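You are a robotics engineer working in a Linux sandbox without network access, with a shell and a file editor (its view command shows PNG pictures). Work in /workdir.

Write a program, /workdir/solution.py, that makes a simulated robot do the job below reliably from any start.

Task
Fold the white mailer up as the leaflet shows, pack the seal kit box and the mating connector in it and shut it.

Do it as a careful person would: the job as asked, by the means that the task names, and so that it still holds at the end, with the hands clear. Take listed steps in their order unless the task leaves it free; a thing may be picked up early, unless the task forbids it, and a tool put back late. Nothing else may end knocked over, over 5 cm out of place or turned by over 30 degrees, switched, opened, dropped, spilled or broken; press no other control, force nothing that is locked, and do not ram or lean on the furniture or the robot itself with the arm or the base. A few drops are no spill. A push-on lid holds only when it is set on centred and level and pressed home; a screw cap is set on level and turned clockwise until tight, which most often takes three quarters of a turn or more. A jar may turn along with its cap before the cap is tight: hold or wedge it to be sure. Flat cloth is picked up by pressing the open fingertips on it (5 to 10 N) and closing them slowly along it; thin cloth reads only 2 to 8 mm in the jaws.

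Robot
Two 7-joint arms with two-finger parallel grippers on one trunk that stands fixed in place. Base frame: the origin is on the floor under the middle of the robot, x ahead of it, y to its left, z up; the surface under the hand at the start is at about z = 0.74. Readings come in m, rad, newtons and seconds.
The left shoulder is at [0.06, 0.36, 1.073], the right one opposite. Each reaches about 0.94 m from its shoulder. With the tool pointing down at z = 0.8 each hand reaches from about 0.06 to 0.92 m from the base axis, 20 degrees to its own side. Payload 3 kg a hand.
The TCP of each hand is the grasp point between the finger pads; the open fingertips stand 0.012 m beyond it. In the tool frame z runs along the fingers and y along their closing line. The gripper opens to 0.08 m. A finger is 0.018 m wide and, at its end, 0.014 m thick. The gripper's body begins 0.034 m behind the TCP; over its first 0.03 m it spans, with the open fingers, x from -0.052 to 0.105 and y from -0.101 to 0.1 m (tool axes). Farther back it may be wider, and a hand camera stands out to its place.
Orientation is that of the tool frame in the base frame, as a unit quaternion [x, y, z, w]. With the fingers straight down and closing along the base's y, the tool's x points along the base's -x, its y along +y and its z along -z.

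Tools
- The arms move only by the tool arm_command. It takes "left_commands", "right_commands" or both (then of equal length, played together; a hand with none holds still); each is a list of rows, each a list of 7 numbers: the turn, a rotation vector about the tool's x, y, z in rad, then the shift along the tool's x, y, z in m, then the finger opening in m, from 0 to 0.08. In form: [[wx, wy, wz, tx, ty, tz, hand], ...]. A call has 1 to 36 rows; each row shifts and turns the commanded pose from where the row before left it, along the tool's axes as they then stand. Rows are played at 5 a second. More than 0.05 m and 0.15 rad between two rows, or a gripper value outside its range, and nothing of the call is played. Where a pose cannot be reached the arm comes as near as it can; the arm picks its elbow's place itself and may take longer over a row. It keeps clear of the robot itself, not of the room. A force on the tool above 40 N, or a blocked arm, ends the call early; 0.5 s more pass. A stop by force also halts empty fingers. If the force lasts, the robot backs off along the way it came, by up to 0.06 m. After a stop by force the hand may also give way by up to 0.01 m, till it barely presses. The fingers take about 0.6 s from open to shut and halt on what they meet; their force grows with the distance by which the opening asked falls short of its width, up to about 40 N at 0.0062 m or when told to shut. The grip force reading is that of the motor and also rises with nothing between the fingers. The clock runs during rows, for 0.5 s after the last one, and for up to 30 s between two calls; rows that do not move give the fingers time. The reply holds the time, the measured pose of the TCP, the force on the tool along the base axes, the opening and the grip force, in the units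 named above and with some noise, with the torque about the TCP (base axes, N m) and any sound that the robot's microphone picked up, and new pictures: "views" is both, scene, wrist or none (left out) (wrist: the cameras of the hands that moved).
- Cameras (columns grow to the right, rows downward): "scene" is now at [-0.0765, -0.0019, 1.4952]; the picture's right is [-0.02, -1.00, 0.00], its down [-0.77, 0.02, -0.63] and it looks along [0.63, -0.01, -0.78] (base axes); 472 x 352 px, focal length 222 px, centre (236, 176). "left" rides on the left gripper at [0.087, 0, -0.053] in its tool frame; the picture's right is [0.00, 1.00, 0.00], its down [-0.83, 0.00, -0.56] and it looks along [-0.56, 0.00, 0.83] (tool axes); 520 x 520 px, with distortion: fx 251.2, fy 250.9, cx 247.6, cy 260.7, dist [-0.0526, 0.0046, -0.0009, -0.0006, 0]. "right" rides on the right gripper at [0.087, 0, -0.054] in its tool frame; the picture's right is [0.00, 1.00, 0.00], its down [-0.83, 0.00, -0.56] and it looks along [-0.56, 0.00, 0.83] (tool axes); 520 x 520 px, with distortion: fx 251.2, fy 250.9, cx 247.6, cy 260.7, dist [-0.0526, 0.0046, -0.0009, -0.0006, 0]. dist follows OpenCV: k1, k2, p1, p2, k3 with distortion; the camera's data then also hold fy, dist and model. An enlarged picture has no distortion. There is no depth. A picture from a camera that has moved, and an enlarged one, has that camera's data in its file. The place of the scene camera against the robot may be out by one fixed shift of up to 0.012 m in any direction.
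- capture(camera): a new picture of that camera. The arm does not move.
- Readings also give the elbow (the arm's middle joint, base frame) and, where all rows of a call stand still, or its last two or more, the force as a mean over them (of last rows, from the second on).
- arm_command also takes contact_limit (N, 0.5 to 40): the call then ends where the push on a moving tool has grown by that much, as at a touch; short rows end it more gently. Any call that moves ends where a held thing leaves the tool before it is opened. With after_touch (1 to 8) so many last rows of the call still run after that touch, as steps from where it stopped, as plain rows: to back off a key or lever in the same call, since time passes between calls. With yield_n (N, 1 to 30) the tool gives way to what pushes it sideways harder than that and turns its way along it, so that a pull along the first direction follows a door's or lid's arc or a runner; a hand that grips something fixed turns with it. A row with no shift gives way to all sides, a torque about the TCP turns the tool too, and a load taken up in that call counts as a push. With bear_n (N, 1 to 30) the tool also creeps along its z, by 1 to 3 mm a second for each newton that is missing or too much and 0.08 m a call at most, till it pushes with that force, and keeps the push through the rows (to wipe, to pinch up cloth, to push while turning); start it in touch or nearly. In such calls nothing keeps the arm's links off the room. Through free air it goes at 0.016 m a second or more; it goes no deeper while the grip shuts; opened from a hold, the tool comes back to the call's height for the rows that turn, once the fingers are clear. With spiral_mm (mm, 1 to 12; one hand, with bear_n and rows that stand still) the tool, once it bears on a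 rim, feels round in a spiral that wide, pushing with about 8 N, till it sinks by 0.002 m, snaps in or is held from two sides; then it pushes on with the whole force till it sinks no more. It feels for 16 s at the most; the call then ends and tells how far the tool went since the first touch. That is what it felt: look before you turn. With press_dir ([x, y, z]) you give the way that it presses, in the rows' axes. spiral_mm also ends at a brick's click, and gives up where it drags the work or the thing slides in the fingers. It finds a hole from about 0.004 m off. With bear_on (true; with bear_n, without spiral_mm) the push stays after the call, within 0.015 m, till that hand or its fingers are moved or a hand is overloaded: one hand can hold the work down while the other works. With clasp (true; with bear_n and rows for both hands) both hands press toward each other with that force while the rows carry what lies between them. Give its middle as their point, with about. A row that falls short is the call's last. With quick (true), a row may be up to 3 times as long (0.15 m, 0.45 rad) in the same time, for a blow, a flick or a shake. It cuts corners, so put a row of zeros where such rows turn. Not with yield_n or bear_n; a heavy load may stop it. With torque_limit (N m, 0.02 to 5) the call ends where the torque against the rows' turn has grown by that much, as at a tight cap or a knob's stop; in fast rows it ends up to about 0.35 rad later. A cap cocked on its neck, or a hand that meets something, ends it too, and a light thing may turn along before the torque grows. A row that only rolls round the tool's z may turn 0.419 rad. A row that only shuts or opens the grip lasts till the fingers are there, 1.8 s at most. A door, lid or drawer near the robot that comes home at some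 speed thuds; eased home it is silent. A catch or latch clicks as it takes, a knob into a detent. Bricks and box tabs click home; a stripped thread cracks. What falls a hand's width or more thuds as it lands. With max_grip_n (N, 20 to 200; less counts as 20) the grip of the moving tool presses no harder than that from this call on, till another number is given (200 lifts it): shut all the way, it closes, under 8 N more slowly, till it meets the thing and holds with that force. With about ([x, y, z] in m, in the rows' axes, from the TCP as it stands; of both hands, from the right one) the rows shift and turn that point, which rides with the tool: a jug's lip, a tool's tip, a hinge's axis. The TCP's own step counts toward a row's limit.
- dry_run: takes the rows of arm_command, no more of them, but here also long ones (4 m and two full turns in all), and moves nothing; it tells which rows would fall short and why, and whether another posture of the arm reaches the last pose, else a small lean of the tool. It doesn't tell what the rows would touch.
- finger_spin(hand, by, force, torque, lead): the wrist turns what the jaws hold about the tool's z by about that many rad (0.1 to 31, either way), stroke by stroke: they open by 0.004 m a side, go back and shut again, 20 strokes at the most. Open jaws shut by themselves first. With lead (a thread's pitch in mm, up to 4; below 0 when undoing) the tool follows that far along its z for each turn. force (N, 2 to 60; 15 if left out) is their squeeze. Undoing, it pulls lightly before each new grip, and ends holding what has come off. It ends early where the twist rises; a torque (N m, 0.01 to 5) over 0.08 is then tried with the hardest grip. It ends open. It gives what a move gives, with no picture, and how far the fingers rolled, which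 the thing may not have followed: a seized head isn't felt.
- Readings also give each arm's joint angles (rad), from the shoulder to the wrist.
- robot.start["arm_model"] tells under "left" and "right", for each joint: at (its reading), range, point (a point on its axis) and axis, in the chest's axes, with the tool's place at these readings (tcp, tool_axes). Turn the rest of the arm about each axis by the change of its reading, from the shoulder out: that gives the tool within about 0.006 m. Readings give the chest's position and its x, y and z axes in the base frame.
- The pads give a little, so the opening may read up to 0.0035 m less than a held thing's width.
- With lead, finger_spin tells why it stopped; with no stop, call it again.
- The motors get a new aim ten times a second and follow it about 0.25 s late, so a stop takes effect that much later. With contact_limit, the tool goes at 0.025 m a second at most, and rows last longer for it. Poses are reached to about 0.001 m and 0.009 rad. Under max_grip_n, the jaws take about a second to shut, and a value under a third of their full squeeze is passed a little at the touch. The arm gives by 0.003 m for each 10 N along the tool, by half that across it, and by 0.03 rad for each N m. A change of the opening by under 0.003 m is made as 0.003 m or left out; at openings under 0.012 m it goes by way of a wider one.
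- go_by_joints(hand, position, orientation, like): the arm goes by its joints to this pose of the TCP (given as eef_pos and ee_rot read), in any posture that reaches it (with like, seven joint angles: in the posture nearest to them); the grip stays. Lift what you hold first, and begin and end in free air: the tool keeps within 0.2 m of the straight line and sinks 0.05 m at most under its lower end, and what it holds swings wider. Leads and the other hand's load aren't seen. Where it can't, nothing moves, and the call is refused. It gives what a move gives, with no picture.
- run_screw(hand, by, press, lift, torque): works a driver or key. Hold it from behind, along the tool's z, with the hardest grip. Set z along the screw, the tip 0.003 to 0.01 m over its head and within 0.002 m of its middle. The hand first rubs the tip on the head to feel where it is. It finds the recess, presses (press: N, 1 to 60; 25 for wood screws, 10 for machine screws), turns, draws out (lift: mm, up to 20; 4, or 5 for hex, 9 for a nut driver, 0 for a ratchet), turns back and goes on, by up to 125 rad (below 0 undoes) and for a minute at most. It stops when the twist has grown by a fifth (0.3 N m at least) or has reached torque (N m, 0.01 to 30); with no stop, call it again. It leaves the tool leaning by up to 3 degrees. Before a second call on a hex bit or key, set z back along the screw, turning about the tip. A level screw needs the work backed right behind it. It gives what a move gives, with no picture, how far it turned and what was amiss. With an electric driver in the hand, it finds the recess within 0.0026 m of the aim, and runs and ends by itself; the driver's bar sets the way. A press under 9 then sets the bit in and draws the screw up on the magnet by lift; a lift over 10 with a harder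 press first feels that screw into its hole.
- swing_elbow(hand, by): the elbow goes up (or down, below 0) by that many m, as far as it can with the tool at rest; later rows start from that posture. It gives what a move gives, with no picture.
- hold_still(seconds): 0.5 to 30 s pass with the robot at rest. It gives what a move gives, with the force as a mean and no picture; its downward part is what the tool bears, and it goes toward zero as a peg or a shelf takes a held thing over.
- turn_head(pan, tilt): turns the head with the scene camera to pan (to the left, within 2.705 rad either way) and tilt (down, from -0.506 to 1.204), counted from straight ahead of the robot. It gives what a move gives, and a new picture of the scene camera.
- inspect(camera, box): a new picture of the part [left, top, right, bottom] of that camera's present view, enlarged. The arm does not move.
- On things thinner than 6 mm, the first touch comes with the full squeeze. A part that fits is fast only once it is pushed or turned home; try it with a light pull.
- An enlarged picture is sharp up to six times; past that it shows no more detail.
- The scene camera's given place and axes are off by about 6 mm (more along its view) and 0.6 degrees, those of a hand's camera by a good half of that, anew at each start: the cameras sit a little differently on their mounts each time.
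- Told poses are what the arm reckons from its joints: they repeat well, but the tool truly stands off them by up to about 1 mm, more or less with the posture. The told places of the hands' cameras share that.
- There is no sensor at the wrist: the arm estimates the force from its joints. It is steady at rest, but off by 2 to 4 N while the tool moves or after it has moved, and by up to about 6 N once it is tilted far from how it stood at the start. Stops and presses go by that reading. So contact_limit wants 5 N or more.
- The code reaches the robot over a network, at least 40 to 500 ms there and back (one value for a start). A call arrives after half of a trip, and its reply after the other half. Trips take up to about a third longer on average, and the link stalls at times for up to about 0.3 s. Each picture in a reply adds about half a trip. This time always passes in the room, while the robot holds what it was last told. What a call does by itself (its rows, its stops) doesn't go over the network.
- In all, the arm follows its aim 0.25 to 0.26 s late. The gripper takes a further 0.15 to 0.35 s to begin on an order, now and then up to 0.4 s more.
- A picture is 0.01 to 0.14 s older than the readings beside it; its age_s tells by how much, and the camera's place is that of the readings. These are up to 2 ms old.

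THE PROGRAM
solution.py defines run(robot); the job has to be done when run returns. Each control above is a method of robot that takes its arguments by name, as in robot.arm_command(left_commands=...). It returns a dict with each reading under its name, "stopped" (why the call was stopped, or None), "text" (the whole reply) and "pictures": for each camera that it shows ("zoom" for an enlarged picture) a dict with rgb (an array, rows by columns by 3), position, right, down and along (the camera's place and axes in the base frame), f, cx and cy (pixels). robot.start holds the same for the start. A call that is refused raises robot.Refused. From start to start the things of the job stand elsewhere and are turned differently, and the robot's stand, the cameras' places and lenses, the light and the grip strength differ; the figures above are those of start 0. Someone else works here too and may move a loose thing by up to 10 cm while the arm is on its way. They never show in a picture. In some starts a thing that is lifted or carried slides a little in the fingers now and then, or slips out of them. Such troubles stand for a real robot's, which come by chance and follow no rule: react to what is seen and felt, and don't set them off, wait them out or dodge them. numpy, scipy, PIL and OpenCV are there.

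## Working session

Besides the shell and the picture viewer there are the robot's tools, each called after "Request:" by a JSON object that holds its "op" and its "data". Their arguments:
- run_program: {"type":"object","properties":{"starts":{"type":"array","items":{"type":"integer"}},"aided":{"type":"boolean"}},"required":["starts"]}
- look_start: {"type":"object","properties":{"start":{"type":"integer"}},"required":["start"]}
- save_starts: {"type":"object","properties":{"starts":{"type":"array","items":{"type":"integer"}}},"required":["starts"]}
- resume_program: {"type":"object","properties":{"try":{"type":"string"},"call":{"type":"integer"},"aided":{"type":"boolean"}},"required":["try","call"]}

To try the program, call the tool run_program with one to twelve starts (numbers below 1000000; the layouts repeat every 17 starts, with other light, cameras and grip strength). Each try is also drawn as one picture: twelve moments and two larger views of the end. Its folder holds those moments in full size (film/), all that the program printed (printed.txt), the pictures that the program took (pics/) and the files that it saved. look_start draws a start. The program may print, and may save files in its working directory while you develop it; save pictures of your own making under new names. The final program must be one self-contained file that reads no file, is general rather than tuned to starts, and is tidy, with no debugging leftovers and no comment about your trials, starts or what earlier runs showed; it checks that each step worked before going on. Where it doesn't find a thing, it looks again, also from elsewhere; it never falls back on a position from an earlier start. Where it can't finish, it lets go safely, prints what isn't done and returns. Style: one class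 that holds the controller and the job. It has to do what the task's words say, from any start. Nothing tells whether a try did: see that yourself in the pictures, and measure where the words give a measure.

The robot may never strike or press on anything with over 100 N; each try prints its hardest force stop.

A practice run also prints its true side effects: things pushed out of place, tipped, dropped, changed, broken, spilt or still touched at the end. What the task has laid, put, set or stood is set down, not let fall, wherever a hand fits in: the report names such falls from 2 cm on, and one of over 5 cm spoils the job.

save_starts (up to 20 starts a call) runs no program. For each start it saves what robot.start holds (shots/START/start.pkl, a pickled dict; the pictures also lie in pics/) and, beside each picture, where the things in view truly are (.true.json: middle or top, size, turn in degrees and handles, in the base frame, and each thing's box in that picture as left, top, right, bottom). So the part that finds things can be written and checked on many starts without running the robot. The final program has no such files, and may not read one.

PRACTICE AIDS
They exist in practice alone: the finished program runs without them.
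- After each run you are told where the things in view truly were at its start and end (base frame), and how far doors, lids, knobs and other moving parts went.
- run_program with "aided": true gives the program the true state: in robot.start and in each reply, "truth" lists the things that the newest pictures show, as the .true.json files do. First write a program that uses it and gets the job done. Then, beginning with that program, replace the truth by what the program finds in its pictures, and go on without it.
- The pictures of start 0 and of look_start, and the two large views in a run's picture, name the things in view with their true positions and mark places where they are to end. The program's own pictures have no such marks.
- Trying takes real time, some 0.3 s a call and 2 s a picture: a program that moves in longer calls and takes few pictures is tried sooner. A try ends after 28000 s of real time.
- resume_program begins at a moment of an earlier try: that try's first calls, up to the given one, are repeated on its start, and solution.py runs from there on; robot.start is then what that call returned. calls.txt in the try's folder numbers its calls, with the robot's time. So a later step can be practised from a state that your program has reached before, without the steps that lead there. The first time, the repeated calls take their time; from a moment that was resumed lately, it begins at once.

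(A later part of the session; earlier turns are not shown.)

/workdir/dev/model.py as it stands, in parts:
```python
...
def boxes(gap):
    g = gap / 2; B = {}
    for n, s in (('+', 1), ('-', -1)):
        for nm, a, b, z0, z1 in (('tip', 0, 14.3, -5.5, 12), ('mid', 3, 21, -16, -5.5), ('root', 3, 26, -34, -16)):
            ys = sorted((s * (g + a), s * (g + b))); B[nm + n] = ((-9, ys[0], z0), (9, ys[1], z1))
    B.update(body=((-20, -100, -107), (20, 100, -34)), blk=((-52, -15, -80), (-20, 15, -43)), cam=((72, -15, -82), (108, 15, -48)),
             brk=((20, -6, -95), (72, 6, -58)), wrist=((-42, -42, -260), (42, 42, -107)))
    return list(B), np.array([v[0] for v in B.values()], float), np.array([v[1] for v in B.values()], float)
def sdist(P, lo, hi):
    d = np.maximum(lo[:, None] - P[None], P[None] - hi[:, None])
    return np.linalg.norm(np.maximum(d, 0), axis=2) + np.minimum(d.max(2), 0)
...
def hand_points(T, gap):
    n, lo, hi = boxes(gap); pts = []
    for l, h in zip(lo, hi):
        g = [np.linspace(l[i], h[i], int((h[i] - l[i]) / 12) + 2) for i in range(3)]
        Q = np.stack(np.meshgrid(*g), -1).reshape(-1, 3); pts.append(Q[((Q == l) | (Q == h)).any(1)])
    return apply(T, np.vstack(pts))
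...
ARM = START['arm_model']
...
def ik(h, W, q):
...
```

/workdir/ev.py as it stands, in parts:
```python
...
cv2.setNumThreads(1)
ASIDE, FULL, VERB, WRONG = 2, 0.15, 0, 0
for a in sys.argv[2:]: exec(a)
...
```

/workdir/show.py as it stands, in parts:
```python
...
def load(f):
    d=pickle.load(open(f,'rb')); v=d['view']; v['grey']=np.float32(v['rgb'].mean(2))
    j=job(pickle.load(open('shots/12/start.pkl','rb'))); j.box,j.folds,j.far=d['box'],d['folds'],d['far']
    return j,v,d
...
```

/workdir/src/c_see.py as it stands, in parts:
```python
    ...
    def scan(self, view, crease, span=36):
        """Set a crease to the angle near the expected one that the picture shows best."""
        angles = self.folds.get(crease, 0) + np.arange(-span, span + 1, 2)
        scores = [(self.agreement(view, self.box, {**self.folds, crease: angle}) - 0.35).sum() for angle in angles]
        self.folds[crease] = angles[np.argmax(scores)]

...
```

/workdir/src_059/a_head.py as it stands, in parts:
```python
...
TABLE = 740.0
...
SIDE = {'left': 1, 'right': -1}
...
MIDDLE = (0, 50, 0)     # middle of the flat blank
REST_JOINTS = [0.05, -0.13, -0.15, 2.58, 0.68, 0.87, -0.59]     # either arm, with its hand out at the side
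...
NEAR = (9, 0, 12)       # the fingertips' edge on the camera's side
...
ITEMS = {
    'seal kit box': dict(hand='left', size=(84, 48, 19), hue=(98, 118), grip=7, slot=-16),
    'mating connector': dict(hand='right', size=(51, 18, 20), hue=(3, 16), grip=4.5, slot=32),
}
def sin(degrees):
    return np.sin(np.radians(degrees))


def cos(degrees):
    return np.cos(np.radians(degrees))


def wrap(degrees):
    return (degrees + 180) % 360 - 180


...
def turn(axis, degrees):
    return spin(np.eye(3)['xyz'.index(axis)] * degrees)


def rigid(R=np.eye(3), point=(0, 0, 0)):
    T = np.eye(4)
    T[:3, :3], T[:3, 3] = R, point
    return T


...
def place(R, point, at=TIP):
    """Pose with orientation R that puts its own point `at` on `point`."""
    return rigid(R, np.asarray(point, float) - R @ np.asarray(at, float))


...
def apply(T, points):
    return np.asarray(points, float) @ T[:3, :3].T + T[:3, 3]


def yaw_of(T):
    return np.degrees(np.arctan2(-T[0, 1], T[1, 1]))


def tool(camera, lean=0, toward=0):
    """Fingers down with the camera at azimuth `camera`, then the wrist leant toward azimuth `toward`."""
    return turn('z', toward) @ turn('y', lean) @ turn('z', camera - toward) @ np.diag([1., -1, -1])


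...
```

```bash
cd /workdir && python3 ev.py '059*' 'WRONG=(35,30)' | cut -c1-130; sed -i 's/- 0.35).sum()/- BASE).sum()/' src/c_see.py; sed -i 's/^ASIDE, FULL, VERB, WRONG = 2, 0.15, 0, 0/ASIDE, FULL, BASE, WRONG = 2, 0.15, 0.35, 0/' ev.py; for o in BASE=0.55 'BASE=0.5;FULL=0.25' 'BASE=0.55;ASIDE=3;FULL=0.2'; do echo $o; python3 ev.py '059*' "$o" | grep -E 'ear|wing|shut|pack' | cut -c1-14,50-250; done
```

```text
lay_out:                                     n=16 mean [-12.2  -8.3  -0.4] max [44.2 31.2 16. ] agree 0.16..0.96 pts 368
fold_front_wall:tip,front                    n= 4 mean [-20.6 -19.3  -0.1] max [44.4 44.1  0.5] agree 0.20..0.96 pts 345 tip=[ 26 
fold_back_wall:front,back,lid                n= 4 mean [-42.  -32.4   0.1] max [48.9 39.   0.8] agree 0.24..0.29 pts 348 front=[-2
fold_side:back,front ear+,back ear+          n= 8 mean [-16.8  -1.3   0.4] max [29.1  2.4  0.7] agree 0.46..0.85 pts 228 back=[-36
fold_side:lid                                n= 8 mean [-17.4 -11.1  -0.4] max [20.  28.3  2.1] agree 0.16..0.46 pts 285 lid=[-29 
pack:                                        n=18 mean [-20.5 -15.5  -4.8] max [25.6 27.2 10.1] agree 0.15..0.30 pts 273
fold_flaps:                                  n= 4 mean [-19.5 -19.4   0.1] max [21.9 28.4  3.2] agree 0.18..0.24 pts 305
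fold_flaps:lid,tuck,wing+                    n= 4 mean [-20.2 -22.5  -0.9] max [21.8 41.8  1.6] agree 0.26..0.28 pts 314 lid=[-16 
fold_flaps:lid,tuck,wing+,wing-              n= 4 mean [-20.  -23.5   2.1] max [27.9 38.2  5.1] agree 0.26..0.33 pts 257 lid=[ 9 3
lower_lid:lid                                n= 4 mean [-36.5 -28.2   0. ] max [52.2 32.   5.4] agree 0.14..0.29 pts 196 lid=[16 2
shut:lid                                     n= 4 mean [-14.3 -24.4   1.6] max [15.5 26.5  6.2] agree 0.14..0.23 pts 182 lid=[-3 -
BASE=0.55
fold_side:back mean [-0.2 -1.3  0.4] max [1.8 2.3 0.8] agree 0.84..0.89 pts 236 back=[1 0 1 0 1 0 1 0] front ear+=[1 2 1 2 1 3 1 2] back ear+=[11  0  1  1 11  1 13  0]
pack:          mean [-0.5 -0.9  0. ] max [1.6 2.1 0.4] agree 0.71..0.79 pts 317
fold_flaps:lid mean [ 0.6 -1.  -0.4] max [1.5 2.3 0.8] agree 0.73..0.76 pts 343 lid=[ 0 -1 -1  0] tuck=[-1 -1 -1 -2] wing+=[0 6 2 6]
fold_flaps:lid mean [ 0.3 -0.6  0.4] max [1.3 1.4 0.5] agree 0.74..0.76 pts 294 lid=[-1  0  0  0] tuck=[3 3 3 3] wing+=[-34   2 -40 -36] wing-=[-36  22 -40   6]
shut:lid       mean [ 1.   0.4 -0.3] max [1.8 1.4 0.5] agree 0.69..0.82 pts 181 lid=[46 -4 -4  2]
BASE=0.5;FULL=0.25
fold_side:back mean [-0.2 -1.3  0.4] max [1.8 2.3 0.8] agree 0.81..0.87 pts 241 back=[1 0 1 0 1 0 1 0] front ear+=[1 2 1 3 1 3 1 2] back ear+=[11  0  1  1  1  1 13  0]
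pack:          mean [-0.4 -0.9 -0. ] max [1.6 2.1 0.4] agree 0.68..0.76 pts 317
fold_flaps:lid mean [ 0.6 -1.  -0.4] max [1.6 2.3 0.7] agree 0.70..0.72 pts 341 lid=[ 0 -1 -1  1] tuck=[-1 -1 -1 -4] wing+=[0 6 2 6]
fold_flaps:lid mean [ 0.4 -0.6  0.4] max [1.3 1.4 0.5] agree 0.72..0.73 pts 294 lid=[-1  1  0  0] tuck=[3 2 3 3] wing+=[-34   2 -40 -38] wing-=[-36  22 -40   6]
shut:lid       mean [ 1.   0.4 -0.3] max [1.8 1.4 0.5] agree 0.69..0.81 pts 181 lid=[46 -4 -4  2]
BASE=0.55;ASIDE=3;FULL=0.2
fold_side:back mean [-0.2 -1.3  0.4] max [1.8 2.3 0.8] agree 0.83..0.88 pts 241 back=[1 0 1 0 1 0 1 0] front ear+=[1 2 1 3 1 3 1 2] back ear+=[ 1  0  1  1 11  1 13  0]
pack:          mean [-0.5 -0.9  0. ] max [1.6 2.1 0.4] agree 0.69..0.77 pts 317
fold_flaps:lid mean [ 0.6 -1.  -0.4] max [1.6 2.3 0.7] agree 0.71..0.74 pts 345 lid=[ 0 -1 -1 -1] tuck=[-1 -1 -1  0] wing+=[ 0 -2  2  6]
fold_flaps:lid mean [ 0.3 -0.6  0.4] max [1.3 1.5 0.5] agree 0.73..0.75 pts 294 lid=[-1  0  0  0] tuck=[3 3 3 3] wing+=[-33   2 -40 -38] wing-=[-36  22 -41   6]
shut:lid       mean [ 1.   0.4 -0.3] max [1.8 1.4 0.5] agree 0.69..0.82 pts 182 lid=[46 -4 -4  2]
```

```bash
cd /workdir && sed -n 42,60p dev/model.py; sed -n 80,110p dev/model.py; cat > t5.py <<'E'
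import sys; sys.path.insert(0,'dev')
import model as M
exec(open('src/a_head.py').read())
np.set_printoptions(precision=2, suppress=True, linewidth=200)
L=[(517,-47,-128),(403,-111,-113),(671,-142,45),(384,-4,-117),(663,-200,113),(380,-89,-73),(514,-11,47),(559,-41,156),(523,-175,-121),(430,-58,-157),(563,154,143),(589,-96,-84),(495,-163,-99)]
for cam,lean,tow in ((90,16,90),(90,6,90),(70,14,70),(55,14,55),(90,14,45)):
    out=[];hh=[]
    for x,y,yaw in L:
        box=rigid(turn('z',yaw),(x,y,TABLE)); side=1 if abs(yaw)>90 else -1
        goal=rigid(turn('z',90+90*side),(470 if x<600 else 535,80*side,TABLE))
        here=apply(box,MIDDLE); slide=apply(goal,MIDDLE)-here; angle=np.clip(1.1*wrap(yaw_of(goal)-yaw),-70,70)*(x<600)
        q={h:np.array(REST_JOINTS) for h in SIDE}; lo=9; near=1e9
        for part in (0,.5,1):
            P={}
            for h,s in SIDE.items():
                az=90*s+angle*(part-.5); p=here+1.1*part*slide+(105*cos(az),105*sin(az),0)
                P[h]=place(tool(cam*s,lean,tow*s),p,NEAR); q[h],e,_=M.ik(h,P[h],q[h]); lo=min(lo,q[h][5])
            n,l,u=M.boxes(0); near=min(near,M.sdist(apply(np.linalg.inv(P['left']),M.hand_points(P['right'],0)),l,u).min())
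        out.append(lo); hh.append(near)
    print(cam,lean,tow,np.array(out),round(min(hh)))
E
python3 t5.py
```

```text
def boxes(gap):
    g = gap / 2; B = {}
    for n, s in (('+', 1), ('-', -1)):
        for nm, a, b, z0, z1 in (('tip', 0, 14.3, -5.5, 12), ('mid', 3, 21, -16, -5.5), ('root', 3, 26, -34, -16)):
            ys = sorted((s * (g + a), s * (g + b))); B[nm + n] = ((-9, ys[0], z0), (9, ys[1], z1))
    B.update(body=((-20, -100, -107), (20, 100, -34)), blk=((-52, -15, -80), (-20, 15, -43)), cam=((72, -15, -82), (108, 15, -48)),
             brk=((20, -6, -95), (72, 6, -58)), wrist=((-42, -42, -260), (42, 42, -107)))
    return list(B), np.array([v[0] for v in B.values()], float), np.array([v[1] for v in B.values()], float)
def sdist(P, lo, hi):
    d = np.maximum(lo[:, None] - P[None], P[None] - hi[:, None])
    return np.linalg.norm(np.maximum(d, 0), axis=2) + np.minimum(d.max(2), 0)
def corners(lo, hi):
    return np.array([[[(l, h)[i][0], (l, h)[j][1], (l, h)[k][2]] for i in (0, 1) for j in (0, 1) for k in (0, 1)] for l, h in zip(lo, hi)])
def hand_points(T, gap):
    n, lo, hi = boxes(gap); pts = []
    for l, h in zip(lo, hi):
        g = [np.linspace(l[i], h[i], int((h[i] - l[i]) / 12) + 2) for i in range(3)]
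        Q = np.stack(np.meshgrid(*g), -1).reshape(-1, 3); pts.append(Q[((Q == l) | (Q == h)).any(1)])
    return apply(T, np.vstack(pts))
def fk(h, q):
    m = ARM[h]; T = np.eye(4); pts, axes = [], []
    for p, a, d in zip(1000 * np.array(m['point']) + (0, 0, 1073), np.array(m['axis']), np.array(q) - m['at']):
        pts.append(apply(T, p)); axes.append(T[:3, :3] @ a)
        R = Rotation.from_rotvec(a / np.linalg.norm(a) * d).as_matrix(); T = T @ rigid(R, p - R @ p)
    return T @ rigid(np.array(m['tool_axes']).T, 1000 * np.array(m['tcp']) + (0, 0, 1073)), np.array(pts), np.array(axes)
def ik(h, W, q):
    q = np.array(q, float); lo, hi = np.array(ARM[h]['range']).T
    for _ in range(150):
        T, p, a = fk(h, q)
        e = np.r_[(W[:3, 3] - T[:3, 3]) / 300, Rotation.from_matrix(W[:3, :3] @ T[:3, :3].T).as_rotvec()]
        if np.linalg.norm(e) < 1e-3: break
        J = np.vstack([np.cross(a, T[:3, 3] - p).T / 300, a.T])
        w = 1 / (1 + 0.02 / np.maximum(np.minimum(q - lo, hi - q), 0.01) ** 2); Jw = J * w
        dq = Jw.T @ np.linalg.solve(Jw @ J.T + 1e-4 * np.eye(6), e)
        q = np.clip(q + dq * min(1, 0.2 / np.abs(dq).max()), lo, hi)
    return q, float(np.linalg.norm(e)), p
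90 16 90 [ 0.02  0.06  0.22  0.02  0.2   0.02  0.03  0.04  0.03  0.11  0.05 -0.06  0.03] 115
90 6 90 [ 0.13  0.15  0.27  0.07  0.24 -0.01  0.08  0.09  0.15  0.14  0.1   0.08  0.14] 94
70 14 70 [0.16 0.19 0.34 0.12 0.33 0.14 0.16 0.18 0.16 0.23 0.18 0.1  0.16] 81
55 14 55 [0.25 0.27 0.43 0.2  0.41 0.19 0.25 0.26 0.25 0.31 0.26 0.2  0.24] 66
90 14 45 [0.33 0.34 0.5  0.27 0.49 0.25 0.32 0.34 0.32 0.39 0.33 0.28 0.32] 102
```

```bash
cd /workdir && grep -h -A0 'spot' runs/05[89]*/printed.txt | grep -E '\(0\.7[5-9]' | grep -v '(0.75,' | sed -E 's/array//; s/ +/ /g' | cut -c1-140
```

```text
#198 spot mating connector right [519.7 -90.4] [1.7 0.6 0.6] (0.753, 0, ([31.3, -9.4]))
#183 spot seal kit box left [528.5 37.1] [7.5 0.1 0.2] (0.752, 0, ([-16.1, 0.7]))
#201 spot mating connector right [511.9 -12.1] [ 1.9 -1.1 8.2] (0.753, 0, ([ 31.7, -10.9]))
#173 spot seal kit box left [539. 37.2] [ 5. -1.8 0.2] (0.752, 0, ([-17.6, 1.6]))
#191 spot mating connector right [528.6 -10.3] [-2.4 1.7 -0.1] (0.753, 0, ([33.3, -1.8]))
#201 spot seal kit box left [542.1 34.6] [ 8.1 -1.4 1.5] (0.752, 0, ([-17. , -1.3]))
#219 spot mating connector right [531.8 -11.9] [-2.2 0.1 -0.3] (0.753, 0, ([31.2, -1. ]))
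#193 spot seal kit box left [499.9 38.7] [ 4.9 -1.3 0.8] (0.752, 0, ([-18.2, 3.3]))
#211 spot mating connector right [488.9 -8.6] [-4.1 0.4 -0. ] (0.753, 0, ([31. , 0.8]))
```

```bash
cd /workdir && cat > t6.py <<'E'
import sys,glob,json; sys.path.insert(0,'dev')
import model as M
exec(open('src/a_head.py').read())
np.set_printoptions(precision=2, suppress=True, linewidth=200)
for s in range(17):
    T={}
    for f in glob.glob(f'shots/{s}/**/*.true.json',recursive=True):
        d=json.load(open(f)); d=d if isinstance(d,list) else d.get('things',d)
        for t in d: T[t['name']]=t
    out=f'{s:2d}'
    for n,it in ITEMS.items():
        if n not in T: out+=' ?'; continue
        t=T[n]; h=it['hand']; p=1000*np.array(t['centre']); az=t['yaw']+90*(n[0]=='m'); us=180-30*SIDE[h]; cam=us+wrap(2*(az-us))/2
        q=np.array(REST_JOINTS); r=[]
        for z in (200,85,7):
            q,e,_=M.ik(h,place(tool(cam),(p[0],p[1],TABLE+z)),q); r.append(f'{q[5]:.2f}/{q[3]:.2f}'+('!' if e>.003 else ''))
        out+=f' | {p[0]:.0f},{p[1]:.0f} d={np.hypot(p[0]-60,abs(p[1])-360):.0f} '+' '.join(r)
    print(out)
print(np.array(M.ARM['left']['range']))
E
python3 t6.py
```

```text
 0 | 654,233 d=607 0.86/1.97 0.63/2.00 0.50/1.96 | 448,-303 d=392 0.70/2.72 0.32/2.75 0.10/2.69
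 1 | 353,234 d=319 0.75/2.93 0.26/2.97 -0.05/2.90 | 379,-422 d=325 0.73/2.92 0.26/2.96 -0.04/2.89
 2 | 588,175 d=559 0.80/2.16 0.55/2.19 0.40/2.14 | 491,-397 d=433 0.71/2.59 0.37/2.62 0.17/2.57
 3 | 323,259 d=282 0.85/3.02 0.33/3.04 -0.13/3.01 | 584,-399 d=525 0.76/2.28 0.49/2.31 0.34/2.27
 4 | 654,279 d=599 0.85/2.01 0.61/2.03 0.48/1.99 | 588,-332 d=529 0.77/2.27 0.50/2.30 0.34/2.25
 5 | 565,202 d=529 0.77/2.27 0.50/2.30 0.34/2.25 | 495,-435 d=441 0.71/2.56 0.38/2.59 0.18/2.54
 6 | 575,149 d=557 0.79/2.17 0.54/2.20 0.40/2.15 | 647,-219 d=604 0.85/1.99 0.62/2.01 0.49/1.97
 7 | 442,327 d=383 0.70/2.74 0.31/2.78 0.08/2.72 | 481,-260 d=433 0.71/2.59 0.37/2.62 0.17/2.57
 8 | 631,180 d=599 0.84/2.01 0.61/2.03 0.48/1.99 | 483,-378 d=423 0.70/2.62 0.36/2.65 0.15/2.60
 9 | 507,239 d=463 0.72/2.49 0.41/2.52 0.22/2.48 | 665,-336 d=605 0.85/1.98 0.62/2.01 0.49/1.97
10 | 505,56 d=539 0.78/2.23 0.52/2.26 0.37/2.22 | 571,-587 d=559 0.80/2.16 0.55/2.18 0.41/2.14
11 | 518,500 d=479 0.73/2.44 0.43/2.47 0.26/2.42 | 619,-208 d=579 0.82/2.09 0.58/2.11 0.44/2.07
12 | 468,414 d=412 0.70/2.66 0.34/2.69 0.13/2.64 | 389,-343 d=329 0.73/2.90 0.26/2.94 -0.03/2.87
13 | 341,354 d=281 0.81/3.04 0.34/3.04 -0.13/3.01 | 398,-351 d=338 0.72/2.88 0.27/2.92 -0.01/2.85
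14 | 540,385 d=481 0.73/2.44 0.43/2.46 0.25/2.42 | 610,-215 d=569 0.81/2.13 0.56/2.15 0.42/2.11
15 | 460,204 d=429 0.70/2.60 0.36/2.63 0.16/2.58 | 658,-402 d=599 0.85/2.01 0.62/2.03 0.48/1.99
16 | 390,157 d=387 0.71/2.73 0.32/2.76 0.10/2.69 | 532,-467 d=484 0.73/2.42 0.44/2.45 0.26/2.40
[[-2.86  2.86]
 [-1.73  1.73]
 [-2.86  2.86]
 [ 0.1   3.04]
 [-2.86  2.86]
 [-0.58  3.12]
 [-3.65  2.08]]
```

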